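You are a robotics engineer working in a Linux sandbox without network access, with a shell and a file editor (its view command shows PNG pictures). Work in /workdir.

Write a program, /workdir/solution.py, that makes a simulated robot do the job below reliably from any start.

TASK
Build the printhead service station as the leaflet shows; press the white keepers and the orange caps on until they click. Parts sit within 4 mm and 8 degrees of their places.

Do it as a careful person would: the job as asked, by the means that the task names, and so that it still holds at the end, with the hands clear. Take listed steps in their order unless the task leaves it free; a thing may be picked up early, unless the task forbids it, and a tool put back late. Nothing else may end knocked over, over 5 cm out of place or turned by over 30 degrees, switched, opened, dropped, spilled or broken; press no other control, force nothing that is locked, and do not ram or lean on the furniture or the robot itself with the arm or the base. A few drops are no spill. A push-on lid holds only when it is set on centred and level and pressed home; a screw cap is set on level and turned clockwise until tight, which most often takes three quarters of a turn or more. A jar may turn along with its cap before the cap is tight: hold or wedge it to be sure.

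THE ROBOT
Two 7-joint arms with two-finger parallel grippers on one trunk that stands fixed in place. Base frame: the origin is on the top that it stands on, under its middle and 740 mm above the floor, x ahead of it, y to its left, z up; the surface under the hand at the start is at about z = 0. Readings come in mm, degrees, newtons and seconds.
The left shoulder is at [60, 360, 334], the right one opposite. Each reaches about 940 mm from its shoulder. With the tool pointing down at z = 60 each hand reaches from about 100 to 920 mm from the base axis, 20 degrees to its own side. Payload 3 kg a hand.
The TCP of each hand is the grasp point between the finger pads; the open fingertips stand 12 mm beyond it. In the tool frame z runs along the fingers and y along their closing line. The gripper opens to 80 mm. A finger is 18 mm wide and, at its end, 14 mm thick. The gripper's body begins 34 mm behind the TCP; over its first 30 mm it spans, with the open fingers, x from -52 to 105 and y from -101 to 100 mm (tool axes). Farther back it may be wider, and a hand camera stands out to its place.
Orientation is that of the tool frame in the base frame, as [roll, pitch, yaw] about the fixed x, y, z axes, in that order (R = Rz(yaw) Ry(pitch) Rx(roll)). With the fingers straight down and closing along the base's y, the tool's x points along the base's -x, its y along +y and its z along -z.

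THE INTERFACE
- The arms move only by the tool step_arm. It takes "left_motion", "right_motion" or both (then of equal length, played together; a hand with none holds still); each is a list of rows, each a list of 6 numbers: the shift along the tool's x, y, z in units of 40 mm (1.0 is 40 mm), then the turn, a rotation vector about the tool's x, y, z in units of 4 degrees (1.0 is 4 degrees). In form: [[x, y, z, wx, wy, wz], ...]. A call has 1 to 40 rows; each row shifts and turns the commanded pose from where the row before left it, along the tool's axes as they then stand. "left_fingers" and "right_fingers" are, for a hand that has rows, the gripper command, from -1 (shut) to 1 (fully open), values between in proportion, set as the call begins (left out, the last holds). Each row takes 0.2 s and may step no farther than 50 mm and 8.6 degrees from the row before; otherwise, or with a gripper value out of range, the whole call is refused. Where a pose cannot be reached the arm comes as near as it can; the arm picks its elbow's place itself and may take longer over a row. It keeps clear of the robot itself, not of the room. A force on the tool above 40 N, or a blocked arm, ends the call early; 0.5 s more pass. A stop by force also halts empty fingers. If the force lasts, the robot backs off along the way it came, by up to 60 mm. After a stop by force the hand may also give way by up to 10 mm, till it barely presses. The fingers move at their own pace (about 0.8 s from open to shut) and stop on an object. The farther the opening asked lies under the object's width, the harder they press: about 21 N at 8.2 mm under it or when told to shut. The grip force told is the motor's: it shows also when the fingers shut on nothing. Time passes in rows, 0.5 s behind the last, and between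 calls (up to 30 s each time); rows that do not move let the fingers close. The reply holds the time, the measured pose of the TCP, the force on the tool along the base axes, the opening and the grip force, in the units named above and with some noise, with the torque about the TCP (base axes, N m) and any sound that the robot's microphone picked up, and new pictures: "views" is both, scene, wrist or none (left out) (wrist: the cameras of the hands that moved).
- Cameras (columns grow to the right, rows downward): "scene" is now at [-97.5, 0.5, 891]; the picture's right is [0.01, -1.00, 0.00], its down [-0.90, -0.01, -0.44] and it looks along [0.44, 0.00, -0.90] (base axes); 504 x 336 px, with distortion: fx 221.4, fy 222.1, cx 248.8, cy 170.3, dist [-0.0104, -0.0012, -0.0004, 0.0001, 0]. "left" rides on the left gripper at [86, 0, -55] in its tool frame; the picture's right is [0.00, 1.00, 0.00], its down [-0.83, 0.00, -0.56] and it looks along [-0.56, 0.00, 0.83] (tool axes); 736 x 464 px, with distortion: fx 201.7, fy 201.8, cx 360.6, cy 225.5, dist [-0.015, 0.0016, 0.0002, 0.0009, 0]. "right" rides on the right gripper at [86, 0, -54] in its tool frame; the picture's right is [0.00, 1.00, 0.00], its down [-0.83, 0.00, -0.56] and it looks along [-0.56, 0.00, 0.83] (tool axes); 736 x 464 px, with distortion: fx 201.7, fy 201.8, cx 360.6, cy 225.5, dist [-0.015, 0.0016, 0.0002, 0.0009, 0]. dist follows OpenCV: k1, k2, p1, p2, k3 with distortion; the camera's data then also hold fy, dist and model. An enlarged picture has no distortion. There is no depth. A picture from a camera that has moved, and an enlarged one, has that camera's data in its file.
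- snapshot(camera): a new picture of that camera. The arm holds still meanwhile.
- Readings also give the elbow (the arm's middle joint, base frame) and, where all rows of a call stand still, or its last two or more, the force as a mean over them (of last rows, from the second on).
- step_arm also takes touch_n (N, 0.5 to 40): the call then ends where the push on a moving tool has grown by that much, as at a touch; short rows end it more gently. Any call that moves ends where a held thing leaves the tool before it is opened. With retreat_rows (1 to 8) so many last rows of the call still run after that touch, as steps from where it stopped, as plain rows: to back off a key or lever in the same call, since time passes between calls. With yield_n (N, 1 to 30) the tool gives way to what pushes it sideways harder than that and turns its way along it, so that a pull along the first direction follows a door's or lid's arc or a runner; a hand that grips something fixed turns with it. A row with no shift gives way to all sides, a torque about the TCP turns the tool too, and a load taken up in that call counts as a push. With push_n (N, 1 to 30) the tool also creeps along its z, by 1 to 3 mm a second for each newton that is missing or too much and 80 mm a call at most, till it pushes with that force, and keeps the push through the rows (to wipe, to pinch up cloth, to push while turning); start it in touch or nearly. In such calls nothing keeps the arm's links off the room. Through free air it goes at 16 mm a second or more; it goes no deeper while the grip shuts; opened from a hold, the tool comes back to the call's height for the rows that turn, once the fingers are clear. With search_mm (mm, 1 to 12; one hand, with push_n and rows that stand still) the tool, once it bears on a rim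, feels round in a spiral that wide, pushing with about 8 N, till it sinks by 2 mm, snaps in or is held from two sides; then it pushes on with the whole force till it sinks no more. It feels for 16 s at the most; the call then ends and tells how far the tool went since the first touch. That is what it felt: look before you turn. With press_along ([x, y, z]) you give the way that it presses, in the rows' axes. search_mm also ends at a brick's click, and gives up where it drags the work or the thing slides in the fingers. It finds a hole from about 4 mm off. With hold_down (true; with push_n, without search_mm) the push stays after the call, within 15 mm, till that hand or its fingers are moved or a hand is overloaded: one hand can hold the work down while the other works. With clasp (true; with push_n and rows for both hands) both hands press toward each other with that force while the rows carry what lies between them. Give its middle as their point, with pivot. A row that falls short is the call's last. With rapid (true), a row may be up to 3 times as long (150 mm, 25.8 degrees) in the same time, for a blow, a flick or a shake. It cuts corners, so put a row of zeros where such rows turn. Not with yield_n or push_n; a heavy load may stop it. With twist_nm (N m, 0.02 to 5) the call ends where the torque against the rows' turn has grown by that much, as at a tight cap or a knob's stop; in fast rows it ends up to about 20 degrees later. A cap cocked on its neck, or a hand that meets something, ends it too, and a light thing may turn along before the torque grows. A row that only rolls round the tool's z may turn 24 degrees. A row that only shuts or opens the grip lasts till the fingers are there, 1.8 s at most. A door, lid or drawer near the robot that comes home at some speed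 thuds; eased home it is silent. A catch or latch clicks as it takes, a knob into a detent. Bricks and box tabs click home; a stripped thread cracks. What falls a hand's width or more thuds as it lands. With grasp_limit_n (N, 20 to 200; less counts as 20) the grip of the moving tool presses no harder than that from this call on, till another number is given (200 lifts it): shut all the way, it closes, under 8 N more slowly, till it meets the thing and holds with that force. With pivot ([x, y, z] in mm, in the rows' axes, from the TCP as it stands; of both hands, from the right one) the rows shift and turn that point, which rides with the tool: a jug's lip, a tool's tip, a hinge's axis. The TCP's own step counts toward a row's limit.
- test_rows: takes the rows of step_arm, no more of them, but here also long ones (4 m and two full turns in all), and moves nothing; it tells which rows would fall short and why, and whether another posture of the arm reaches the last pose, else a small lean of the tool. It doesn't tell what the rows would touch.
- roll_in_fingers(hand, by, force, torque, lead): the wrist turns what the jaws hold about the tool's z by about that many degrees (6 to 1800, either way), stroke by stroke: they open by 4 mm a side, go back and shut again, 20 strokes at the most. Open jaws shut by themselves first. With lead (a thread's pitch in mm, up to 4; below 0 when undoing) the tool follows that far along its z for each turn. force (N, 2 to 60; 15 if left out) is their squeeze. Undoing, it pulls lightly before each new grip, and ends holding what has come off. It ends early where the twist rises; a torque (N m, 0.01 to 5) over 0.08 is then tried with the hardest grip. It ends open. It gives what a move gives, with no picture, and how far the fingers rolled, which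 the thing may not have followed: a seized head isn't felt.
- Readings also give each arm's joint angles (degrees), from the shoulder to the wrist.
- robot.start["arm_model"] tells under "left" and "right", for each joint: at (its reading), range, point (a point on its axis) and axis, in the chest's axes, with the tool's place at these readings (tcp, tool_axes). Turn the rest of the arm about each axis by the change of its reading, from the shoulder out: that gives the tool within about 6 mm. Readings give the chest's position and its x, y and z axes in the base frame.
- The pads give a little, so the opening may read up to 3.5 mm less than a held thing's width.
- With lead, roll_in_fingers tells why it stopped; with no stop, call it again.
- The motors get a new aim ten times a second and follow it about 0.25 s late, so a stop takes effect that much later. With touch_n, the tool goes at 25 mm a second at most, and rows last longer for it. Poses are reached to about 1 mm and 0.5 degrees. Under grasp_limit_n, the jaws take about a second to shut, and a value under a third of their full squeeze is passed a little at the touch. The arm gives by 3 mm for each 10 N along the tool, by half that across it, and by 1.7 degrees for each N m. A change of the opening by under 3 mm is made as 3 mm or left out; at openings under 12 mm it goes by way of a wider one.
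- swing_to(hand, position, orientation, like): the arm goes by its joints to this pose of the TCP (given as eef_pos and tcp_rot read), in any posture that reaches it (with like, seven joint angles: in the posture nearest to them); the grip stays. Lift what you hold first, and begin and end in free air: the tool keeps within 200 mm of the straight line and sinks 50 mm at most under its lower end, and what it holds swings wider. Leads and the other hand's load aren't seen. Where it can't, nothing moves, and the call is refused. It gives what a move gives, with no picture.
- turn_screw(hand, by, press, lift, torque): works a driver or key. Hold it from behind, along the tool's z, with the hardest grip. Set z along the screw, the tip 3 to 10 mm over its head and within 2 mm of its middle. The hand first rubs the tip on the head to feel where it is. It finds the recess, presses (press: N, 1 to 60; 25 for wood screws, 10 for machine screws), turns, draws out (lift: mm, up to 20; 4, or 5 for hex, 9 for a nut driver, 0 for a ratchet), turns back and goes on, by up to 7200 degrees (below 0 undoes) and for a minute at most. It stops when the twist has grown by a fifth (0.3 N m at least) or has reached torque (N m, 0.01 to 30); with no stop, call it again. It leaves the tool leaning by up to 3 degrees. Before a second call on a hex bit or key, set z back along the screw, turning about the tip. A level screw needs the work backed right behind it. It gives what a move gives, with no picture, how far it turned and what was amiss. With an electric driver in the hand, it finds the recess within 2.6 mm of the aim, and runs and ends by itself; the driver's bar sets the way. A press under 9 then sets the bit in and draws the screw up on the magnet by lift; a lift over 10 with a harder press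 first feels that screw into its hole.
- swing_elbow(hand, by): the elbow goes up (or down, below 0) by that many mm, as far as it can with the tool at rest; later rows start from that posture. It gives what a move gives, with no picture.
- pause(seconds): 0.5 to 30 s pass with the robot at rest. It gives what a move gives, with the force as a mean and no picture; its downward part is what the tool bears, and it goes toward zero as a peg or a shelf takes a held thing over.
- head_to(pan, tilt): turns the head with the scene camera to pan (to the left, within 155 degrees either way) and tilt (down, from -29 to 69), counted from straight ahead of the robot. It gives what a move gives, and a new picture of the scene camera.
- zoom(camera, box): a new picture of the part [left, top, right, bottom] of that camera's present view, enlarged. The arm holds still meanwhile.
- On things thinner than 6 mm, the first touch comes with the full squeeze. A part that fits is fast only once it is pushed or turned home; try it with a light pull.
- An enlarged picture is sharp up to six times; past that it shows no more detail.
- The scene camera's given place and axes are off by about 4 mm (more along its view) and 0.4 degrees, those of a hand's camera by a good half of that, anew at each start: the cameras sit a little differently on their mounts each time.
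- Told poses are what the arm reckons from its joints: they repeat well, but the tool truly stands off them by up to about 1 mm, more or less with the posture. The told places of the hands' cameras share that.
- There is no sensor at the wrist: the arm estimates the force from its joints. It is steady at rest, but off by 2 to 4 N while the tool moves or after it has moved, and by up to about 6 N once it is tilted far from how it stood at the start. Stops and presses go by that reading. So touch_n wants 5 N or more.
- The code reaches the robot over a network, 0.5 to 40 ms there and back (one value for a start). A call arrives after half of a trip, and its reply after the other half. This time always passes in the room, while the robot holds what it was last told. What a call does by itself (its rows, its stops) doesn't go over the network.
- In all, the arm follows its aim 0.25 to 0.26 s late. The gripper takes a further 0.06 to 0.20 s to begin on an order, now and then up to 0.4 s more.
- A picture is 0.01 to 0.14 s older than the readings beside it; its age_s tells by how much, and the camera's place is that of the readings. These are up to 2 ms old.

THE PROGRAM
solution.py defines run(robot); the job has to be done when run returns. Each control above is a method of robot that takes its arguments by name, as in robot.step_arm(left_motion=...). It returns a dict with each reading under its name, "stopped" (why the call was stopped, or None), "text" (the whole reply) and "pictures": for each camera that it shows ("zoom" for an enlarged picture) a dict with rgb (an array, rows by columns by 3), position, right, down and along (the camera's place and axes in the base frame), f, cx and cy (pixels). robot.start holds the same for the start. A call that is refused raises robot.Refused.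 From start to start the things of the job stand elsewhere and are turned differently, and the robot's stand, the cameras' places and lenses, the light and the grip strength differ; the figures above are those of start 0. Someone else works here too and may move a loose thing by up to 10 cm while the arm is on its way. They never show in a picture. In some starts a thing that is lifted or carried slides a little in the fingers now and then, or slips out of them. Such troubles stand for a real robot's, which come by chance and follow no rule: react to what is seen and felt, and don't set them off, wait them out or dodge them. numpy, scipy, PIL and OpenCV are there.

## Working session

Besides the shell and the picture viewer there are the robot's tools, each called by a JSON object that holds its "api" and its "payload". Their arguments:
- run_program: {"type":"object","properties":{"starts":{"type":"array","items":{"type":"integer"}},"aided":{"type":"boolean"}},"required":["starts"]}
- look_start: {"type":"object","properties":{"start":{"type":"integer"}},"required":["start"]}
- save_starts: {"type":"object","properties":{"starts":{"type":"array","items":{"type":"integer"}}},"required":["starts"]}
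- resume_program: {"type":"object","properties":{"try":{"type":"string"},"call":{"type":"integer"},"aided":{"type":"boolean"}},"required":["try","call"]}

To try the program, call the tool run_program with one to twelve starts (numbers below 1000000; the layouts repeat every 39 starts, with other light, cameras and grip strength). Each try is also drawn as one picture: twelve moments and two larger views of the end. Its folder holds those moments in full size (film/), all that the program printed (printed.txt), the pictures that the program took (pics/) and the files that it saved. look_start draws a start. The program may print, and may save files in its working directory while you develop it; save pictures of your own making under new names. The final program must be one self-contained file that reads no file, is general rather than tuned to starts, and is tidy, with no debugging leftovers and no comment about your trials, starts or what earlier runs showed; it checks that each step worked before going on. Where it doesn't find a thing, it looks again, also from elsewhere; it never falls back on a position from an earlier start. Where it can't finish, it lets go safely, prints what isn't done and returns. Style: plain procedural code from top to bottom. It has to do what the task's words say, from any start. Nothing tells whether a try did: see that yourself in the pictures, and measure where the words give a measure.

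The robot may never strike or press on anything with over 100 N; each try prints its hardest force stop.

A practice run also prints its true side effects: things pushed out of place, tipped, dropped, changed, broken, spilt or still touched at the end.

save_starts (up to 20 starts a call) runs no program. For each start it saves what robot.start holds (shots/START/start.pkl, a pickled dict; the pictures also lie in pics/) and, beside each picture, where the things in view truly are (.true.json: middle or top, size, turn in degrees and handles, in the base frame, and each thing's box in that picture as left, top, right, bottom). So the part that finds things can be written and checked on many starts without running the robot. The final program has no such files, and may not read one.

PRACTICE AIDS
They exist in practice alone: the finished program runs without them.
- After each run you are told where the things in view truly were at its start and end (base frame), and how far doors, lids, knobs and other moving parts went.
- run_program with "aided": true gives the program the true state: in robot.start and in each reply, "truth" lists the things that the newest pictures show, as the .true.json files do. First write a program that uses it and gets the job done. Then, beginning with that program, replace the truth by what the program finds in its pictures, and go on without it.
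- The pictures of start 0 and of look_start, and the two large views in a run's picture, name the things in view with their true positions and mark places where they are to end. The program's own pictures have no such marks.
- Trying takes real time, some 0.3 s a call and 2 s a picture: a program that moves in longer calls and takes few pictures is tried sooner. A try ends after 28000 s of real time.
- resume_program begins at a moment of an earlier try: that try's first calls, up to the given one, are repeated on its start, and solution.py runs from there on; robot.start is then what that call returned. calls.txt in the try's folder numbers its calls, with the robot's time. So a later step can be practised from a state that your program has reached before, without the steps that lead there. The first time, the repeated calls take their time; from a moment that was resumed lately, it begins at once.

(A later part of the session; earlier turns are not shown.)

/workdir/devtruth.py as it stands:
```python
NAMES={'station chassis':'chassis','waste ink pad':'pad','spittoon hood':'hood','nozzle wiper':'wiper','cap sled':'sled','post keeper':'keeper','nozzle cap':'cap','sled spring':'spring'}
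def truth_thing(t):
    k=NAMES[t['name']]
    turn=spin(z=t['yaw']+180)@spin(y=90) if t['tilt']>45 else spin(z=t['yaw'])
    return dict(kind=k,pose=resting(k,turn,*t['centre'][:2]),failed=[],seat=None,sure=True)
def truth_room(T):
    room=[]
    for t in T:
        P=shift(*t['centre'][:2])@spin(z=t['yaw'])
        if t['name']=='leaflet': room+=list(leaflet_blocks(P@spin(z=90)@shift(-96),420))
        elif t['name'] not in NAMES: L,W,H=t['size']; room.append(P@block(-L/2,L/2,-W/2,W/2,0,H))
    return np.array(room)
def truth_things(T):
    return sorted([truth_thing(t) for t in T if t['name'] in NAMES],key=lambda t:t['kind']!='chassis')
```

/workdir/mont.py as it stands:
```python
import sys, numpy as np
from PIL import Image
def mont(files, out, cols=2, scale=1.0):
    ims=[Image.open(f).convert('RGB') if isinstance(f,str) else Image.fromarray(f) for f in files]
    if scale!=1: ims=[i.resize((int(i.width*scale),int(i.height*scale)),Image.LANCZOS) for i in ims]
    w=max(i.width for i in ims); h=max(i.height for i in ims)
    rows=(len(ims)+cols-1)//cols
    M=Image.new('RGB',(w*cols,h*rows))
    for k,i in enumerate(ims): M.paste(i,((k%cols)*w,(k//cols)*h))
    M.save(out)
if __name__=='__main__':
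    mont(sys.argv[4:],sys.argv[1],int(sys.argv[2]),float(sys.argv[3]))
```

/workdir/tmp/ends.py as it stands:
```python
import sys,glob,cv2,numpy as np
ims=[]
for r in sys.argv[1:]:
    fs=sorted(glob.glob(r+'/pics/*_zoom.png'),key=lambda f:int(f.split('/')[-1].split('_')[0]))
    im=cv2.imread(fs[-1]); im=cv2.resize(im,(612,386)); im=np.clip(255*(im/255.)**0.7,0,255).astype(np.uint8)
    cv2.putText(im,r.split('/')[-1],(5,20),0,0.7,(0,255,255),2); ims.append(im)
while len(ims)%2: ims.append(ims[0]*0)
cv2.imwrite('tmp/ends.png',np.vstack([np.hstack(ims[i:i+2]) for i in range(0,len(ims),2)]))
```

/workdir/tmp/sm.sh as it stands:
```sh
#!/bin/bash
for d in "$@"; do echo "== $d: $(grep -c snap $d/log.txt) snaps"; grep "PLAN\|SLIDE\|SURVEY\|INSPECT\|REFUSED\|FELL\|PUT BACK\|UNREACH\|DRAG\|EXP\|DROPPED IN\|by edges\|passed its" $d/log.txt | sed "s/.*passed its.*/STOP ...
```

```bash
cd /workdir; ls; cat clean.sh build.sh; wc -l src/*; cat tmp/plan_all.py; diff -r tmp/src_2230 src | head -200
```

```text
__pycache__
ba.py
ba2.py
build.sh
clean.sh
dev_shapes.py
devaid.py
devcollect.py
devlib.py
devtail.py
devtruth.py
fingcal.py
mont.py
ortho.py
pics
runs
shots
solution.py
src
start0
tmp
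xl.py
#!/bin/bash
# the final program: src without the note(...) lines
cd /workdir; cat src/*.py | grep -v '^ *note(' > solution.py; python3 -m py_compile solution.py; grep -c "note" solution.py
#!/bin/bash
# build.sh [extra dev files...] -> solution.py
cd /workdir; cat src/*.py "$@" > solution.py; python3 -m py_compile solution.py
   176 src/a_geom.py
   102 src/a_parts.py
   223 src/b_arm.py
   134 src/c_edges.py
   154 src/d_move.py
   410 src/e_find.py
   236 src/f_plan.py
   471 src/g_job.py
  1906 total
exec(open('/workdir/devlib.py').read())
class R: pass
def load(s):
    T={}
    for f in glob.glob(f'shots/{s}/pics/*.true.json'):
        for t in json.load(open(f))['things']: T[t['name'],tuple(t['centre'])]=t
    for f in sorted(glob.glob(f'runs/0*_start{s}/v0[01]*.pkl'))[-40:]:
        v=pickle.load(open(f,'rb'))
        if v.get('time',99)<45:
            for t in v['truth'] or []:
                if not any(k[0]==t['name'] and np.linalg.norm(np.subtract(k[1],t['centre']))<5 for k in T): T[t['name'],tuple(t['centre'])]=t
    r=R(); r.start=pickle.load(open(f'shots/{s}/start.pkl','rb')); w=make_world(r); w['things']=truth_things(T.values()); w['room']=truth_room(T.values())
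    for h in HANDS: w['now'][h+'_joint angles']=w['other posture'][other_hand(h)]
    return w
import os; ALL=os.environ.get('ALL')
def tilt(T): return int(round(np.degrees(np.arcsin(T[2,0]))))
for s in map(int,sys.argv[1:] if __name__=="__main__" else []):
    w=load(s); out=[]; t0=time.time()
    for kind,seat in STEPS:
        c=[t for t in w['things'] if t['kind']==kind and t['seat'] is None]
        if not c: continue
        th=dict.setdefault(c[0],'failed',[]) or c[0]; o=kind+':'
        for _ in range(5):
            p=plan_transfer(w,th,seat)
            if p is None:
                q=plan_slide(w,th,seat)
                if q is None: o+='NONE%s'%th['pose'][:2,3].round(); break
                o+='PUSH(%s %d %s)'%(q['hand'][0],tilt(q['tool']),q['way'][:2].round()); th['pose']=shift(*q['way'])@th['pose']; continue
            p,r=p; h=p['hand']; oh=other_hand(h); w['now'][oh+'_joint angles']=w['other posture'][h]
            r1=plan_swings(w,h,p['posture'],[]); w['now'][h+'_joint angles']=p['posture']; w['trail'][h]+=r1 or []; w['held']=th; th['hold']=p
            r2=plan_swings(w,h,r['posture'],[]); w['trail'][h]+=r2 or []; w['held']=None; w['now'][h+'_joint angles']=r['posture']
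            o+='[%s %d/%d c%d %s%s]'%(h[0],tilt(p['tool']),tilt(r['tool']),r['cost'],len(r1) if r1 else 'X',len(r2) if r2 else 'X')
            P=r['tool']@p['grip']
            if 'goal' in r: th['pose']=P; th['seat']=seat; break
            th['pose']=settled(kind,P)
        else: o+='LOOP'
        out.append(o); ALL and print(o,round(time.time()-t0),flush=True)
    print(s,len(out),round(time.time()-t0),' '.join(o for o in out if ALL or any(k in o for k in('X','NONE','LOOP','PUSH','52'))),flush=True)
diff -r tmp/src_2230/d_move.py src/d_move.py
152,153c152,154
<     """The leaning leaflet, from the middle of its lower edge, and the wall behind it."""
<     return foot @ np.array([spin(y=35) @ block(0, 60, -width / 2, width / 2, 0, 330), block(195, 300, -1500, 1500, 0, 1500)])
---
>     """The leaning leaflet, from the middle of its lower edge, its foot plate and the wall behind it."""
>     return foot @ np.array([spin(y=30) @ block(0, 60, -width / 2, width / 2, 0, 308), block(15, 195, -width / 2, width / 2, 0, 20),
>                             block(195, 300, -1500, 1500, 0, 1500)])
diff -r tmp/src_2230/e_find.py src/e_find.py
185c185
<         on_bench = world["bench"][0] < spot[1] < world["bench"][1] and spot[0] > -60 and point_gaps(spot, world["room"][:2]) > 2
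---
>         on_bench = world["bench"][0] < spot[1] < world["bench"][1] and spot[0] > -60 and point_gaps(spot, world["room"][:3]) > 2
361c361
<     world["room"] = np.array([*world["room"][:2], *others])
---
>     world["room"] = np.array([*world["room"][:3], *others])
diff -r tmp/src_2230/f_plan.py src/f_plan.py
10a11,12
> # Grasps for a part that lies in the chassis; the makeshift ones nip its very top, above the rim.
> PERCHED, NIPS = [*itertools.product(TILTS, (0, -5, 5), (0, 4))], [*itertools.product((0, 8, -8, 20, -20), (0, -5, 5, -9, 9), (4, 8))]
25c27
<         closings = [(heading, 0) for heading in np.arange(0, 360, 22.5)]
---
>         closings = [(heading, 0, 0) for heading in np.arange(0, 360, 22.5)]
27,28c29,31
<         closings = [(heading_of(pose[:, k]) + side, k) for k in range(3) for side in (-90, 90) if abs(pose[2, k]) < 0.5 and kind["size"][k] < 70]
<     leans = [*itertools.product(TILTS, (0, -5, 5), (0, 3))] if is_perched(thing) else [(tilt, 0, 0) for tilt in TILTS] + CRAMPED
---
>         closings = [(heading_of(pose[:, k]) + side, k, skew) for k in range(3) for side in (-90, 90) for skew in (SKEWS if makeshift else [0])
>                     if abs(pose[2, k]) < 0.5 and kind["size"][k] < 70]
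>     leans = PERCHED + NIPS * makeshift if is_perched(thing) else [(tilt, 0, 0) for tilt in TILTS] + CRAMPED
30c33
<     for (heading, k), (tilt, aside, up), skew in itertools.product(closings, leans + CORNERS * makeshift, SKEWS if makeshift else [0]):
---
>     for (heading, k, skew), (tilt, aside, up) in itertools.product(closings, dict.fromkeys(leans + CORNERS * makeshift)):
140a144,149
> def shuts_freely(thing, hold, blocks):
>     """Whether the fingers meet nothing but the part as they close on it."""
>     width = np.ptp(apply(hold["grip"], KINDS[thing["kind"]]["shape"]["points"])[:, 1])
>     return block_gaps(hold["tool"] @ hand_blocks(width)[:6], blocks).min() > 0
> 
> 
154c163
<                 if hold["posture"] is not None:
---
>                 if hold["posture"] is not None and shuts_freely(thing, hold, blocks):
diff -r tmp/src_2230/g_job.py src/g_job.py
40c40
<         if posture is not None:
---
>         if posture is not None and block_gaps(tool @ hand_blocks(80), world["room"]).min() > 10:
140a141
> FOAM_GRIP, FULL_GRIP = 20, 200
177c178
<         set_fingers(world, hand, 0)
---
>         set_fingers(world, hand, 0, grasp_limit_n=FOAM_GRIP if thing["kind"] == "pad" else FULL_GRIP)
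327c328
<     """Takes the held part to its release; if that goes wrong, it is put back, or noted as fallen."""
---
>     """Takes the held part to its release; if that goes wrong, it is put back, or counts as fallen."""
383c384
<             set_fingers(world, hand, 0)
---
>             set_fingers(world, hand, 0, grasp_limit_n=FULL_GRIP)
```

```bash
cd /workdir; ./build.sh devtail.py; cat devlib.py | head -60; (timeout 570 python3 tmp/plan_all.py 28 10 18 9 25 11 8 > tmp/pa1.txt 2>&1 &) ; timeout 570 python3 tmp/plan_all.py 26 27 29 30 31 0 1 > tmp/pa2.txt 2>&1; cat tmp/pa1.txt tmp/pa2.txt
```

```text
# offline helpers (development only)
import pickle,sys,glob,time,json
sys.path.insert(0,'/workdir')
for _f in sorted(glob.glob('/workdir/src/*.py')): exec(compile(open(_f).read(),_f,'exec'))
from mont import mont
def note(*a): pass
np.set_printoptions(suppress=True,linewidth=170,precision=2)
exec(open('/workdir/devtruth.py').read())
def load_view(path):
    d=pickle.load(open(path,'rb')); d['rgb']=cv2.imdecode(d.pop('png'),1)
    d['tone']=cv2.GaussianBlur(np.sqrt(d['rgb'].astype(np.float32)+4),(0,0),0.9); return d
def load_survey(run):
    V=[load_view(f'{run}/v{n:03d}.pkl') for n in range(1,9)]
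    T=pickle.load(open(f'{run}/truth.pkl','rb')); return V,T
def save(path,rgb): cv2.imwrite(path,np.ascontiguousarray(rgb[...,::-1]))
def tile(ims,cols):
    H=max(i.shape[0] for i in ims);W=max(i.shape[1] for i in ims)
    ims=[np.pad(i,((0,H-i.shape[0]),(0,W-i.shape[1]),(0,0))) for i in ims]
    while len(ims)%cols: ims.append(ims[0]*0)
    return np.vstack([np.hstack(ims[i:i+cols]) for i in range(0,len(ims),cols)])
class _R: pass
def world_for(run):
    s=int(run.split('start')[1]); r=_R(); r.start=pickle.load(open(f'shots/{s%39 if s%39<26 else 0}/start.pkl','rb'))
    w=make_world(r); w['bench tint']={}; return w
def survey_of(run):
    V,T=load_survey(run); w=world_for(run); M=pickle.load(open(run+'/mount.pkl','rb')); w['mount']=M
    for v in V: v['postures']=v['posture']; v['eye']=v['tool']@M[v['hand']]; sort_colours(w,v)
    return w,V,T
def world_at(run,n,start=None):
    """world + colour-sorted view as they were when view n of a dev run was taken"""
    w=world_for(run); v=load_view(f'{run}/v{n:03d}.pkl')
    for k in (5,9):
        s=load_view(f'{run}/v{k:03d}.pkl'); sort_colours(w,s)
    w['things']=[dict(t,failed=[]) for t in v['things']]; w['mount']=v['mount']; w['room']=v['room']
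    w['held']=None if v['held'] is None else w['things'][v['held']]
    join_station(w); return w,v
def draw(v,items,path=None):
    im=v['rgb'].copy()
    for kind,pose,col in items:
        pts,_=visible_edges(v,KINDS[kind]['shape'],pose,[])
        for p in project(v,apply(pose,pts)): cv2.circle(im,(int(round(p[0]*8)),int(round(p[1]*8))),8,col,-1,cv2.LINE_AA,3)
    if path: save(path,im)
    return im
28 13 78 
10 13 106 
18 13 89 
9 13 92 
25 13 81 
11 13 87 
26 13 114 
27 13 82 
29 12 86 
30 11 65 
31 13 105 
0 13 98 
```

{"api": "run_program", "payload": {"starts": [145,127,135,126,142,128], "aided": true}}

```text
start 145: the program ran to its end; ended at 816 s after 478 calls; force stops 0; side effects: none; picture: runs/045_start145/film.png
truly, at the start (base frame, mm): station chassis middle [239.0, -19.0, 21.0], turned 12.0 degrees; waste ink pad middle [161.0, 223.0, 14.0], turned 34.0 degrees; spittoon hood middle [248.0, 380.0, 17.0], turned 37.0 degrees; nozzle wiper middle [148.0, 68.0, 16.0], turned 106.0 degrees; nozzle wiper middle [452.0, 53.0, 16.0], turned 13.0 degrees; sled spring middle [387.0, -1.0, 10.0], turned -26.0 degrees; sled spring middle [384.0, 136.0, 10.0], turned 53.0 degrees; cap sled middle [227.0, -381.0, 6.0], turned 153.0 degrees; post keeper middle [253.0, -265.0, 7.0], turned -89.0 degrees; post keeper middle [414.0, -357.0, 7.0], turned -18.0 degrees; nozzle cap middle [457.0, -97.0, 7.0], turned -55.0 degrees; nozzle cap middle [305.0, -156.0, 7.0], turned -68.0 degrees; nozzle cap middle [390.0, -81.0, 7.0], turned -173.0 degrees; nozzle cap middle [533.0, -221.0, 7.0], turned 29.0 degrees; leaflet middle [600.0, 61.0, 133.0], turned -87.0 degrees; pack of surface wipes middle [601.0, 445.0, 27.0], turned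 -83.0 degrees
truly, at the end (base frame, mm): station chassis middle [236.0, -21.0, 21.0], turned 12.0 degrees; waste ink pad middle [152.0, -38.0, 20.0], turned 12.0 degrees; spittoon hood middle [152.0, -38.0, 23.0], turned 12.0 degrees; nozzle wiper middle [203.0, -43.0, 22.0], turned 12.0 degrees; nozzle wiper middle [197.0, -13.0, 22.0], turned 12.0 degrees; sled spring middle [331.0, -1.0, 16.0], turned -14.0 degrees; sled spring middle [235.0, -21.0, 16.0], turned 19.0 degrees; cap sled middle [283.0, -11.0, 32.0], turned 12.0 degrees; post keeper middle [330.0, -1.0, 39.0], turned -54.0 degrees; post keeper middle [236.0, -21.0, 39.0], turned 38.0 degrees; nozzle cap middle [292.0, -9.0, 41.0], turned -168.0 degrees; nozzle cap middle [274.0, -13.0, 41.0], turned -169.0 degrees; nozzle cap middle [255.0, -17.0, 41.0], turned -169.0 degrees; nozzle cap middle [311.0, -5.0, 41.0], turned -168.0 degrees; pack of surface wipes middle [601.0, 445.0, 27.0], turned -83.0 degrees

start 127: the program ran to its end; ended at 710 s after 405 calls; force stops 0; side effects: none; picture: runs/045_start127/film.png
truly, at the start (base frame, mm): waste ink pad middle [305.0, 275.0, 14.0], turned -83.0 degrees; spittoon hood middle [375.0, 202.0, 17.0], turned -96.0 degrees; nozzle wiper middle [307.0, 196.0, 16.0], turned 39.0 degrees; nozzle wiper middle [392.0, 274.0, 16.0], turned 114.0 degrees; sled spring middle [374.0, 60.0, 10.0], turned -1.0 degrees; sled spring middle [398.0, 348.0, 10.0], turned 168.0 degrees; cap sled middle [379.0, -79.0, 6.0], turned 23.0 degrees; post keeper middle [375.0, 0.0, 7.0], turned -153.0 degrees; post keeper middle [450.0, 26.0, 7.0], turned 82.0 degrees; nozzle cap middle [289.0, 37.0, 7.0], turned -8.0 degrees; nozzle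 cap middle [331.0, 52.0, 7.0], turned 152.0 degrees; nozzle cap middle [405.0, -301.0, 7.0], turned 62.0 degrees; nozzle cap middle [292.0, -185.0, 7.0], turned 81.0 degrees; leaflet middle [594.0, -35.0, 133.0], turned -93.0 degrees; pack of surface wipes middle [601.0, 445.0, 27.0], turned -83.0 degrees
truly, at the end (base frame, mm): station chassis middle [160.0, 40.0, 21.0], turned 68.0 degrees; waste ink pad middle [128.0, -41.0, 20.0], turned -112.0 degrees; spittoon hood middle [129.0, -40.0, 23.0], turned -112.0 degrees; nozzle wiper middle [132.0, 12.0, 22.0], turned 68.0 degrees; nozzle wiper middle [162.0, 0.0, 22.0], turned -112.0 degrees; sled spring middle [195.0, 128.0, 16.0], turned 45.0 degrees; sled spring middle [161.0, 40.0, 16.0], turned -123.0 degrees; cap sled middle [177.0, 84.0, 32.0], turned 68.0 degrees; post keeper middle [160.0, 40.0, 39.0], turned -17.0 degrees; post keeper middle [195.0, 129.0, 39.0], turned 149.0 degrees; nozzle cap middle [174.0, 75.0, 41.0], turned -112.0 degrees; nozzle cap middle [181.0, 93.0, 41.0], turned -112.0 degrees; nozzle cap middle [188.0, 111.0, 41.0], turned -111.0 degrees; pack of surface wipes middle [601.0, 445.0, 27.0], turned -83.0 degrees

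start 135: the program ran to its end; ended at 998 s after 511 calls; force stops 0; side effects: none; picture: runs/045_start135/film.png
truly, at the start (base frame, mm): station chassis middle [144.0, 80.0, 21.0], turned 96.0 degrees; waste ink pad middle [447.0, 287.0, 14.0], turned 91.0 degrees; spittoon hood middle [252.0, 421.0, 17.0], turned -177.0 degrees; nozzle wiper middle [329.0, 311.0, 16.0], turned -72.0 degrees; nozzle wiper middle [365.0, 86.0, 16.0], turned -174.0 degrees; sled spring middle [347.0, 153.0, 10.0], turned -89.0 degrees; sled spring middle [446.0, -49.0, 10.0], turned -147.0 degrees; cap sled middle [349.0, -239.0, 6.0], turned 92.0 degrees; post keeper middle [394.0, 174.0, 7.0], turned -115.0 degrees; post keeper middle [181.0, -110.0, 7.0], turned -137.0 degrees; nozzle cap middle [358.0, 22.0, 7.0], turned -58.0 degrees; nozzle cap middle [333.0, -80.0, 7.0], turned 22.0 degrees; nozzle cap middle [415.0, -243.0, 7.0], turned -126.0 degrees; leaflet middle [610.0, 75.0, 133.0], turned -90.0 degrees; pack of surface wipes middle [601.0, 495.0, 27.0], turned -83.0 degrees
truly, at the end (base frame, mm): station chassis middle [145.0, 76.0, 21.0], turned 95.0 degrees; waste ink pad middle [154.0, -10.0, 20.0], turned -85.0 degrees; spittoon hood middle [154.0, -10.0, 23.0], turned 95.0 degrees; nozzle wiper middle [165.0, 42.0, 22.0], turned 95.0 degrees; sled spring middle [147.0, 76.0, 16.0], turned 16.0 degrees; cap sled middle [141.0, 124.0, 32.0], turned 95.0 degrees; post keeper middle [136.0, 171.0, 39.0], turned -140.0 degrees; nozzle cap middle [142.0, 114.0, 41.0], turned 95.0 degrees; nozzle cap middle [138.0, 152.0, 41.0], turned -84.0 degrees; nozzle cap middle [140.0, 133.0, 41.0], turned 95.0 degrees; pack of surface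 wipes middle [601.0, 495.0, 27.0], turned -83.0 degrees; sticky notes middle [601.0, -765.0, 5.0], turned -102.0 degrees

start 126: the program ran to its end; ended at 755 s after 445 calls; force stops 0; side effects: none; picture: runs/045_start126/film.png
truly, at the start (base frame, mm): station chassis middle [256.0, -54.0, 21.0], turned 16.0 degrees; waste ink pad middle [454.0, 198.0, 14.0], turned 37.0 degrees; spittoon hood middle [101.0, 87.0, 17.0], turned 178.0 degrees; nozzle wiper middle [214.0, 51.0, 16.0], turned 132.0 degrees; nozzle wiper middle [239.0, 312.0, 16.0], turned -44.0 degrees; sled spring middle [230.0, -241.0, 10.0], turned 139.0 degrees; cap sled middle [417.0, 32.0, 6.0], turned -87.0 degrees; post keeper middle [411.0, -155.0, 7.0], turned 153.0 degrees; post keeper middle [459.0, -351.0, 7.0], turned 123.0 degrees; nozzle cap middle [123.0, -199.0, 7.0], turned 54.0 degrees; nozzle cap middle [362.0, -282.0, 7.0], turned -31.0 degrees; nozzle cap middle [307.0, -181.0, 7.0], turned -26.0 degrees; nozzle cap middle [216.0, -319.0, 7.0], turned -1.0 degrees; leaflet middle [604.0, 1.0, 133.0], turned -92.0 degrees
truly, at the end (base frame, mm): station chassis middle [252.0, -56.0, 21.0], turned 16.0 degrees; waste ink pad middle [169.0, -79.0, 20.0], turned 16.0 degrees; spittoon hood middle [169.0, -80.0, 23.0], turned -164.0 degrees; nozzle wiper middle [213.0, -50.0, 22.0], turned -164.0 degrees; nozzle wiper middle [221.0, -81.0, 22.0], turned 16.0 degrees; cap sled middle [298.0, -42.0, 32.0], turned -164.0 degrees; post keeper middle [344.0, -29.0, 39.0], turned 124.0 degrees; post keeper middle [252.0, -56.0, 39.0], turned 162.0 degrees; nozzle cap middle [325.0, -35.0, 41.0], turned 16.0 degrees; nozzle cap middle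 [307.0, -40.0, 41.0], turned -164.0 degrees; nozzle cap middle [270.0, -50.0, 41.0], turned 16.0 degrees; nozzle cap middle [288.0, -45.0, 41.0], turned 16.0 degrees; pack of surface wipes middle [601.0, 395.0, 27.0], turned -83.0 degrees

start 142: the program ran to its end; ended at 731 s after 443 calls; force stops 0; side effects: none; picture: runs/045_start142/film.png
truly, at the start (base frame, mm): station chassis middle [256.0, 173.0, 21.0], turned -36.0 degrees; waste ink pad middle [364.0, -77.0, 14.0], turned 162.0 degrees; spittoon hood middle [293.0, 444.0, 17.0], turned -94.0 degrees; nozzle wiper middle [354.0, 27.0, 16.0], turned 177.0 degrees; nozzle wiper middle [275.0, -55.0, 16.0], turned 133.0 degrees; sled spring middle [474.0, -108.0, 10.0], turned -172.0 degrees; sled spring middle [465.0, 127.0, 10.0], turned -25.0 degrees; cap sled middle [452.0, -208.0, 6.0], turned -112.0 degrees; post keeper middle [457.0, -13.0, 7.0], turned -141.0 degrees; nozzle cap middle [474.0, -69.0, 7.0], turned -148.0 degrees; nozzle cap middle [422.0, 118.0, 7.0], turned 143.0 degrees; leaflet middle [610.0, 75.0, 133.0], turned -90.0 degrees; pack of surface wipes middle [601.0, 495.0, 27.0], turned -83.0 degrees
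truly, at the end (base frame, mm): station chassis middle [253.0, 179.0, 21.0], turned -36.0 degrees; waste ink pad middle [183.0, 230.0, 20.0], turned 144.0 degrees; spittoon hood middle [183.0, 230.0, 23.0], turned -36.0 degrees; nozzle wiper middle [233.0, 213.0, 22.0], turned 144.0 degrees; nozzle wiper middle [214.0, 187.0, 22.0], turned 144.0 degrees; sled spring middle [330.0, 120.0, 16.0], turned -75.0 degrees; sled spring middle [252.0, 178.0, 16.0], turned 29.0 degrees; cap sled middle [291.0, 150.0, 32.0], turned -37.0 degrees; post keeper middle [330.0, 122.0, 39.0], turned -110.0 degrees; post keeper middle [253.0, 179.0, 39.0], turned -48.0 degrees; nozzle cap middle [284.0, 156.0, 41.0], turned -36.0 degrees; nozzle cap middle [314.0, 133.0, 41.0], turned -37.0 degrees; nozzle cap middle [269.0, 167.0, 41.0], turned -36.0 degrees; nozzle cap middle [299.0, 145.0, 41.0], turned -36.0 degrees; pack of surface wipes middle [601.0, 495.0, 27.0], turned -83.0 degrees; sticky notes middle [601.0, -765.0, 5.0], turned -102.0 degrees

start 128: the program ran to its end; ended at 967 s after 522 calls; force stops 0; side effects: none; picture: runs/045_start128/film.png
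truly, at the start (base frame, mm): station chassis middle [251.0, 110.0, 21.0], turned 152.0 degrees; waste ink pad middle [208.0, 290.0, 14.0], turned -13.0 degrees; spittoon hood middle [445.0, 441.0, 17.0], turned 11.0 degrees; nozzle wiper middle [320.0, 325.0, 16.0], turned 177.0 degrees; nozzle wiper middle [455.0, 116.0, 16.0], turned -46.0 degrees; sled spring middle [261.0, -115.0, 10.0], turned 32.0 degrees; sled spring middle [474.0, 204.0, 10.0], turned 134.0 degrees; cap sled middle [357.0, -103.0, 6.0], turned -178.0 degrees; post keeper middle [490.0, -93.0, 7.0], turned 97.0 degrees; post keeper middle [326.0, -250.0, 7.0], turned -150.0 degrees; nozzle cap middle [170.0, -47.0, 7.0], turned 28.0 degrees; nozzle cap middle [371.0, -297.0, 7.0], turned 160.0 degrees; nozzle cap middle [186.0, -134.0, 7.0], turned -108.0 degrees; nozzle cap middle [446.0, 10.0, 7.0], turned 6.0 degrees; leaflet middle [610.0, 75.0, 133.0], turned -90.0 degrees; pack of surface wipes middle [601.0, 495.0, 27.0], turned -83.0 degrees
truly, at the end (base frame, mm): station chassis middle [251.0, 110.0, 21.0], turned 152.0 degrees; waste ink pad middle [327.0, 70.0, 20.0], turned -28.0 degrees; spittoon hood middle [328.0, 70.0, 23.0], turned -28.0 degrees; nozzle wiper middle [290.0, 108.0, 22.0], turned 152.0 degrees; nozzle wiper middle [276.0, 80.0, 22.0], turned -28.0 degrees; sled spring middle [167.0, 156.0, 16.0], turned -69.0 degrees; cap sled middle [209.0, 133.0, 32.0], turned 152.0 degrees; post keeper middle [251.0, 110.0, 39.0], turned -110.0 degrees; post keeper middle [167.0, 156.0, 39.0], turned -21.0 degrees; nozzle cap middle [218.0, 128.0, 41.0], turned -28.0 degrees; nozzle cap middle [184.0, 146.0, 41.0], turned 152.0 degrees; nozzle cap middle [201.0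, 137.0, 41.0], turned -28.0 degrees; nozzle cap middle [234.0, 119.0, 41.0], turned 152.0 degrees; pack of surface wipes middle [601.0, 495.0, 27.0], turned -83.0 degrees; sticky notes middle [601.0, -765.0, 5.0], turned -102.0 degrees
```

```bash
cd /workdir; N=120 tmp/sm.sh runs/045_start* | cut -c1-220 | head -80; python3 tmp/nudge.py runs/045_start*; wc -c runs/045_start*/printed.txt; python3 tmp/ends.py runs/045_start*; cat tmp/nudge.py
```

```text
== runs/045_start126: 6 snaps
SURVEY;pad L -1 36;hood R -1 49;hood L -1 65;spring L -1 12;spring L -1 12;wiper R -1 24;wiper R -1 12;sled R -1 36;keeper R -1 14;keeper R -1 14;Icap 30;cap L 1 28;cap R 0 28;cap R -1 28;Icap 30;cap L 1 28;cap R 0 28;ca
== runs/045_start127: 6 snaps
SURVEY;pad L -1 36;hood L -1 49;spring R -1 12;spring R -1 12;wiper R -1 12;wiper R -1 12;sled R -1 36;keeper R -1 14;keeper R -1 14;Icap 30;cap R 0 28;cap R -1 28;Icap 30;cap R 1 28;cap L 0 28;cap L -1 28;Icap 30;cap L 
== runs/045_start128: 6 snaps
SURVEY;pad R -1 52;hood L -1 65;spring R -1 12;Ispring 110;spring R -1 12;Ispring 30;spring R -1 12;wiper R -1 24;wiper R -1 12;sled R -1 36;keeper R -1 14;keeper R -1 14;Icap 30;cap R 0 28;FELL;Icap 110;Icap 30;cap R 0 
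== runs/045_start135: 6 snaps
SURVEY;pad L -1 36;hood L -1 49;spring R -1 12;spring R -1 12;wiper R -1 12;wiper R -1 12;sled R -1 36;keeper R -1 14;keeper R -1 14;FELL;Ikeeper 110;Ikeeper 30;keeper L 0 14;keeper R -1 14;Icap 30;cap R 0 28;FELL;Icap 1
== runs/045_start142: 6 snaps
SURVEY;pad R -1 52;hood R -1 65;spring R -1 12;spring R -1 12;wiper R -1 24;wiper R -1 12;sled R -1 36;keeper R -1 14;keeper R -1 14;Icap 30;cap R 1 28;cap R 0 28;cap R -1 28;Icap 30;cap R 1 28;cap R 0 28;REF;REF;cap R -
== runs/045_start145: 6 snaps
SURVEY;pad L -1 36;hood L -1 65;spring L -1 12;spring L -1 12;wiper R -1 12;wiper R 0 24;wiper R -1 12;sled R -1 36;Isled 110;Isled 30;sled L -1 36;keeper L -1 14;keeper L -1 14;Icap 30;cap L 1 28;cap L 0 28;cap L -1 28;
0 runs/045_start126/printed.txt
0 runs/045_start127/printed.txt
0 runs/045_start128/printed.txt
0 runs/045_start135/printed.txt
0 runs/045_start142/printed.txt
0 runs/045_start145/printed.txt
0 total
exec(open('/workdir/devlib.py').read())
import re
for run in sys.argv[1:]:
    w=world_for(run); prev=None
    for f in sorted(glob.glob(run+'/v*.pkl')):
        d=pickle.load(open(f,'rb')); L=[t for t in d['truth'] or [] if t['name']=='leaflet']
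        if not L: continue
        if prev and np.linalg.norm(np.subtract(L[0]['centre'],prev[1]['centre']))>1.5:
            print(run,f[-8:],prev[0],prev[1]['centre'],prev[1]['yaw'],'->',d['time'],L[0]['centre'],L[0]['yaw'],'model',d['room'][0][:3,3],np.linalg.norm(d['room'][0][:3,1]))
            true=shift(*prev[1]['centre'][:2])@spin(z=prev[1]['yaw']+90)@shift(-96.5); slab=(true@spin(y=36)@block(0,4,-210,210,0,327))[None]
            last={}; res=[]
            for l in open(run+'/log.txt'):
                m=re.match(r'\s*\d+\s+([\d.]+) swing (\w) .* w ([\d.]+) \[(.*?)\]',l)
                if m:
                    h='left' if m[2]=='l' else 'right'; q=np.array(m[4].split(),float); arm=w['arms'][h]
                    if prev[0]<float(m[1])<=d['time'] and h in last:
                        way=np.linspace(last[h],q,25); tools=tool_in(arm,way); c=ball_centres(arm,way)
                        gh=np.array([block_gaps(T@hand_blocks(float(m[3])),slab) for T in tools]); gb=(point_gaps(c,slab)-arm['radius'])[:,~arm['in_hand']]
                        res.append((min(gh.min(),gb.min()),m[1],h,'hand',round(gh.min()),np.unravel_index(gh.argmin(),gh.shape),'arm',round(gb.min()),np.unravel_index(gb.argmin(),gb.shape),tools[-1][:3,3].round(),tools[-1][:3,2].round(2)))
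                    last[h]=q
            for r in sorted(res,key=lambda r:r[0])[:3]: print('   ',*[tuple(map(int,x)) if isinstance(x,tuple) else x for x in r[1:]])
        prev=(d['time'],L[0])
```

View /workdir/tmp/ends.png

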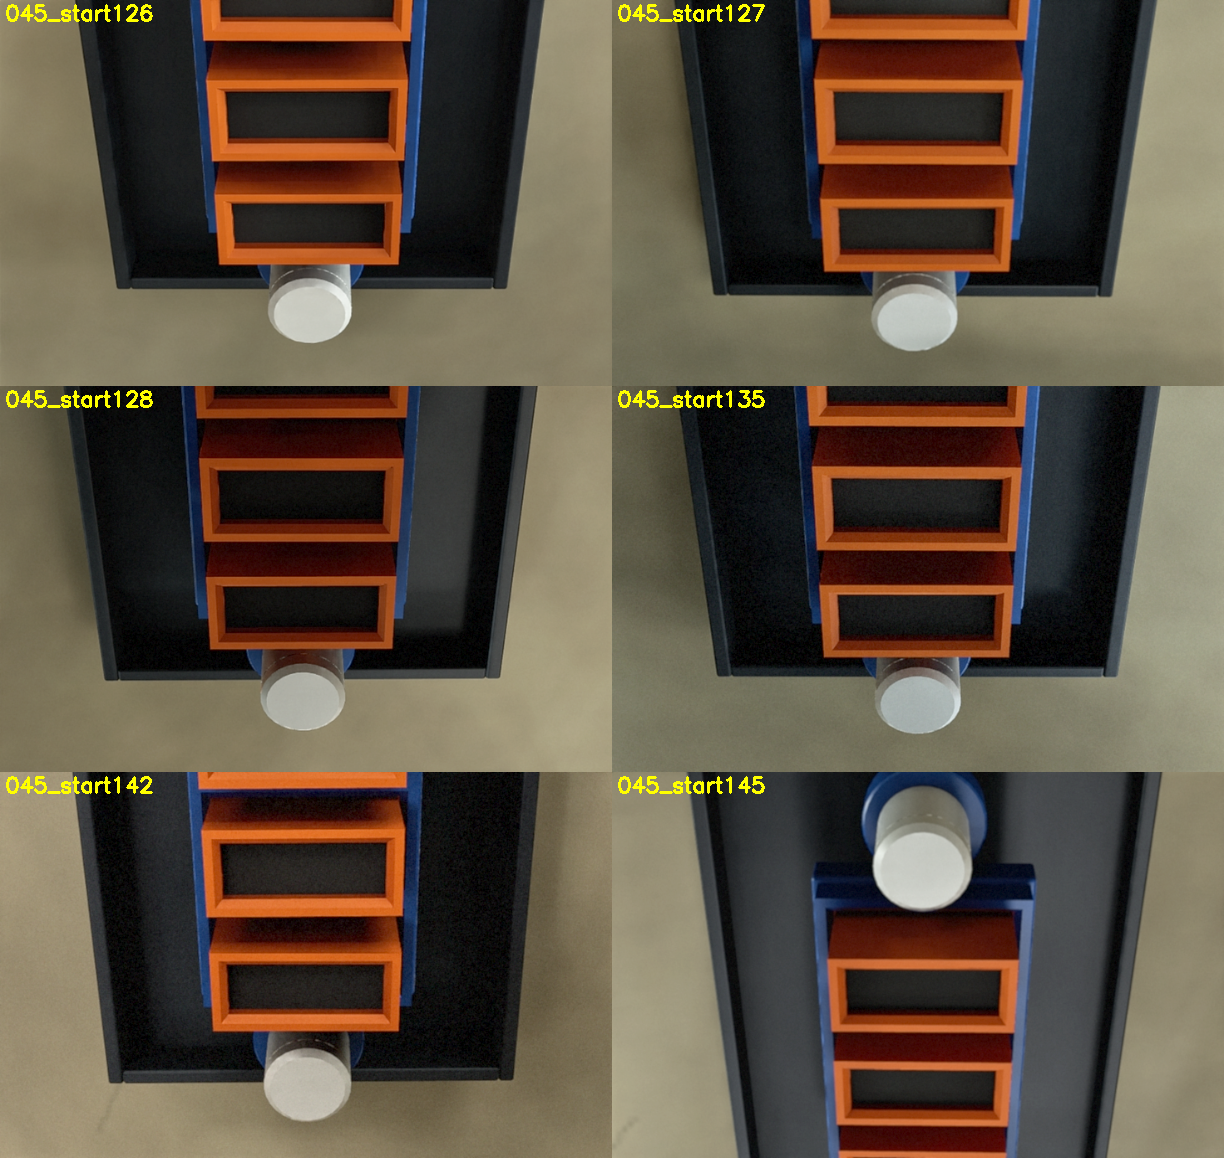

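```bash
cd /workdir; cat tmp/sm.sh; for s in 128 135; do echo == $s; grep -n -i -B7 -A3 "fell\|fallen\|leaves\|left the" runs/045_start$s/log.txt | cut -c1-230 | head -60; done
```

```text
#!/bin/bash
for d in "$@"; do echo "== $d: $(grep -c snap $d/log.txt) snaps"; grep "PLAN\|SLIDE\|SURVEY\|INSPECT\|REFUSED\|FELL\|PUT BACK\|UNREACH\|DRAG\|EXP\|DROPPED IN\|by edges\|passed its" $d/log.txt | sed "s/.*passed its.*/STOP/; s/REFUSED.*/REF/; s/UNREACH.*/UNR/; s/    //; s/[(),']//g; s/PLAN //; s/INSPECT /I/; s/left/L/; s/right/R/" | cut -c1-30 | head -${N:-90} | tr '\n' ';'; echo; done
== 128
336-      seen cap [445.35  10.19   6.5 ] [ 1.  0. -0.] 1.46 0.75 | [(1.46, 0.75), (1.19, 0.65), (0.74, 0.38), (-0.04, 0.28)]
337-  780  413.9 step_ r  [403.4, 5.9, 56.4] F [0.5, 0.3, 0.3] w 37.8 
338-  783  416.6 step_ r {'touch_n': 7} [439.0, 9.3, 16.9] F [1.4, 0.3, 0.9] w 37.8 
339-  785  418.1 step_ r {'right_fingers': -1.0, 'grasp_limit_n': 200} [439.2, 9.4, 16.9] F [1.2, 0.7, 1.2] w 26.8 
340-    took [-0.   -0.2   0.26 -0.21 -0.12 -0.  ] 28.0 26.8
341-  788  419.9 step_ r  [380.8, 3.4, 81.3] F [1.8, 0.7, 0.9] w 26.8 
342-  791  421.2 swing r  [432.3, -4.8, 137.4] F [1.8, -0.4, 0.1] w 26.8 [ 28  14  23 139 -94  42 -52]
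343:  795  423.3 swing r  [439.9, -83.0, 96.7] F [2.2, -0.1, -1.0] w 0.0 [  17   19   25  134  -45   48 -100] stopped (right hand): the held thing left the tool; the commanded pose is now the measured one
344:    FELL
345-  797  424.2 step_ r  [439.7, -83.7, 119.7] F [0.9, -1.3, -0.6] w 0.0 
346-  810  432.2 swing r  [268.5, 99.7, 161.9] F [1.7, -0.7, 0.4] w 0.0 [ 55   8  10 136  -3  35 -82]
347-  812  434.1 step_ r {'right_fingers': 1.0} [268.6, 99.5, 161.5] F [1.4, -1.1, 0.2] w 79.5 
--
572-    view 84
573-      seen cap [ 371.14 -296.62    6.5 ] [ 1. -0. -0.] 1.43 0.72 | [(1.43, 0.72), (1.03, 0.74), (0.41, 0.26), (0.22, 0.4)]
574- 1438  791.3 step_ r  [399.2, -306.6, 56.6] F [1.8, 1.0, 1.1] w 38.0 
575- 1440  793.8 step_ r {'touch_n': 7} [376.6, -298.4, 16.7] F [0.8, 0.2, 0.1] w 38.0 
576- 1442  795.4 step_ r {'right_fingers': -1.0, 'grasp_limit_n': 200} [376.5, -298.6, 16.5] F [0.4, 0.1, 0.2] w 26.8 
577-    took [ 0.34 -0.16 -0.15 -0.24  0.09 -0.  ] 28.0 26.8
578- 1445  797.1 step_ r  [414.6, -312.2, 82.0] F [0.7, 1.8, -0.4] w 26.8 
579: 1448  799.3 swing r  [440.1, -265.4, 109.8] F [1.2, 1.1, -0.5] w 0.0 [   8   12   -2  139   25   59 -122] stopped (right hand): the held thing left the tool; the commanded pose is now the measured one
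580:    FELL
581- 1449  800.0 step_ r  [439.5, -265.4, 119.4] F [1.7, 0.5, 1.5] w 0.0 
582- 1456  805.3 swing r  [392.1, -145.8, 131.8] F [1.2, 2.1, 0.6] w 0.0 [  22    9    8  138    6   59 -109]
583- 1457  806.8 swing r  [218.8, 127.0, 161.4] F [1.6, -0.4, 0.8] w 0.0 [ 50  10  22 135  -7  36 -73]
--
605-      seen cap [ 422.68 -246.52    6.5 ] [ 1. -0. -0.] 1.42 0.71 | [(1.42, 0.71), (1.01, 0.74), (0.44, 0.28), (0.22, 0.39)]
606- 1514  842.7 step_ r  [432.5, -218.0, 56.7] F [2.4, 0.2, 0.0] w 37.8 
607- 1517  845.2 step_ r {'touch_n': 7} [424.3, -242.0, 16.7] F [1.2, -0.5, -0.8] w 37.8 
608- 1519  846.5 step_ r {'right_fingers': -1.0, 'grasp_limit_n': 200} [424.3, -241.9, 16.7] F [1.3, -0.6, -0.6] w 26.8 
609-    took [-0.19 -0.4   0.05 -0.04  0.19  0.02] 28.0 26.8
610- 1523  848.3 step_ r  [438.1, -203.3, 81.7] F [1.8, -0.7, -2.0] w 26.8 
611- 1533  852.2 swing r  [402.2, -110.0, 129.3] F [2.4, -1.4, -1.5] w 26.8 [   8    9   33  141  -33   50 -135]
612: 1534  853.3 swing r  [402.0, -113.3, 128.0] F [0.7, -1.1, -0.5] w 0.0 [   9   10   32  141  -31   51 -129] heard: thud stopped (right hand): the held thing left the tool; the commanded pose is now the measured one
613:    FELL
614- 1543  859.2 swing r  [218.8, 126.5, 161.4] F [1.2, -0.8, 0.1] w 0.0 [ 64   9   8 135  -2  36 -76]
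615- 1545  861.1 step_ r {'right_fingers': 1.0} [218.6, 126.7, 161.5] F [0.8, -0.9, 0.1] w 80.0 
616-    view 90
== 135
271-      seen keeper [ 181.29 -110.49    7.  ] [ 0. -0.  1.] 1.68 0.75 | [(1.68, 0.75), (1.19, 0.79), (1.0, 0.53), (0.49, 0.31)]
272-  656  328.6 step_ r  [184.0, -104.7, 59.0] F [1.1, -0.4, 1.5] w 23.9 
273-  658  330.9 step_ r {'touch_n': 7} [181.3, -109.8, 19.1] F [-0.2, -0.1, 0.2] w 23.9 
274-  660  332.4 step_ r {'right_fingers': -1.0, 'grasp_limit_n': 200} [181.3, -109.9, 19.1] F [-0.1, -0.2, 0.1] w 12.8 
275-    took [-0.31 -0.18 -0.04  0.05 -0.13  0.01] 14.0 12.8
276-  663  333.9 step_ r  [184.8, -101.4, 83.8] F [1.3, -0.9, -0.8] w 12.8 
277-  665  335.3 swing r  [234.2, -101.6, 97.9] F [-0.9, 0.9, 1.2] w 12.8 [  58   -5   -2  167   -4   26 -188]
278:  668  336.8 swing r  [234.6, -49.1, 103.5] F [-0.5, 0.0, -0.3] w 0.0 [  58    0    2  160   -1   26 -166] stopped (right hand): the held thing left the tool; the commanded pose is now the measured one
279:    FELL
280-  669  337.7 step_ r  [234.3, -49.8, 119.6] F [1.4, 0.6, -1.6] w 0.0 
281-  680  345.0 swing r  [175.3, 175.1, 162.3] F [-1.2, 0.0, -0.4] w 0.0 [ 68  14  10 128  -4  38 -99]
282-  682  346.7 step_ r {'right_fingers': 1.0} [175.4, 174.9, 162.2] F [-1.1, 0.1, -0.5] w 80.0 
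--
364- 1024  529.6 step_ r {'right_fingers': -1.0, 'grasp_limit_n': 200} [328.6, -82.1, 16.8] F [-3.3, -1.6, -1.2] w 26.2 
365-    took [-0.3   0.02  0.15 -0.   -0.    0.02] 28.0 26.2
366- 1028  531.3 step_ r  [291.1, -97.6, 81.5] F [-2.2, -1.2, -1.8] w 26.2 
367- 1034  534.4 swing r  [443.9, 46.6, 165.1] F [-3.4, -1.2, -0.6] w 26.2 [  44   15   11  133  -98   45 -134]
368- 1040  537.1 swing r  [461.6, 108.4, 219.5] F [-1.2, -1.9, 1.0] w 26.2 [ 51  24  12 108 -62  71 -64]
369- 1045  539.5 swing r  [313.0, 177.6, 83.2] F [1.3, 1.5, 3.0] w 26.2 [63 55  2 70  1 97  4]
370- 1047  540.5 step_ r  [304.1, 161.6, 62.8] F [2.1, 2.7, 1.7] w 26.2 
371: 1048  541.5 step_ r {'touch_n': 6} [299.7, 154.3, 52.7] F [2.8, 1.5, 3.5] w 0.0  stopped in row 3 (right hand): the held thing left the tool; the commanded pose is now the measured one
372- 1050  542.6 step_ r  [313.0, 178.1, 83.0] F [0.6, 1.2, 3.1] w 0.0 
373:    FELL
374- 1052  543.7 step_ r  [313.0, 177.5, 119.8] F [0.8, 0.7, 1.2] w 0.0 
375- 1063  550.8 swing r  [178.1, 78.5, 161.8] F [0.1, 0.6, -0.6] w 0.0 [ 49   2  25 146  -1  33 -74]
376- 1065  552.6 step_ r {'right_fingers': 1.0} [178.2, 78.6, 161.6] F [0.1, 0.6, -0.5] w 80.0 
--
461-      seen cap [358.64  21.72   6.5 ] [-1.  0. -0.] 1.44 0.73 | [(1.44, 0.73), (1.04, 0.76), (0.48, 0.31), (0.28, 0.44)]
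462- 1317  686.6 step_ r  [342.3, 47.6, 56.4] F [-2.1, 0.1, 3.0] w 37.8 
463- 1319  689.1 step_ r {'touch_n': 7} [355.6, 26.4, 16.4] F [-0.5, -0.4, 0.4] w 37.8 
464- 1321  690.5 step_ r {'right_fingers': -1.0, 'grasp_limit_n': 200} [355.7, 26.4, 16.5] F [-0.5, -0.4, 0.6] w 26.2 
465-    took [-0.1   0.16 -0.15 -0.05  0.07 -0.09] 28.0 26.2
466- 1324  692.2 step_ r  [333.6, 61.4, 81.7] F [-1.5, 0.0, 0.1] w 26.2 
467- 1327  694.3 swing r  [396.0, 69.8, 108.0] F [-1.3, 0.6, 2.0] w 26.2 [  22   38   40  108  -43   74 -148]
468: 1330  695.9 swing r  [433.9, 79.5, 134.5] F [0.1, 0.7, 1.2] w 0.0 [  22   36   36  102  -33   73 -117] stopped (right hand): the held thing left the tool; the commanded pose is now the measured one
469:    FELL
470- 1339  702.5 swing r  [182.0, 116.6, 161.3] F [-0.8, 0.4, -0.2] w 0.0 [  51    7   24  139   -5   34 -100]
471- 1341  704.2 step_ r {'right_fingers': 1.0} [182.1, 116.6, 161.3] F [-1.1, 0.2, -0.2] w 80.0 
472-    view 71
```

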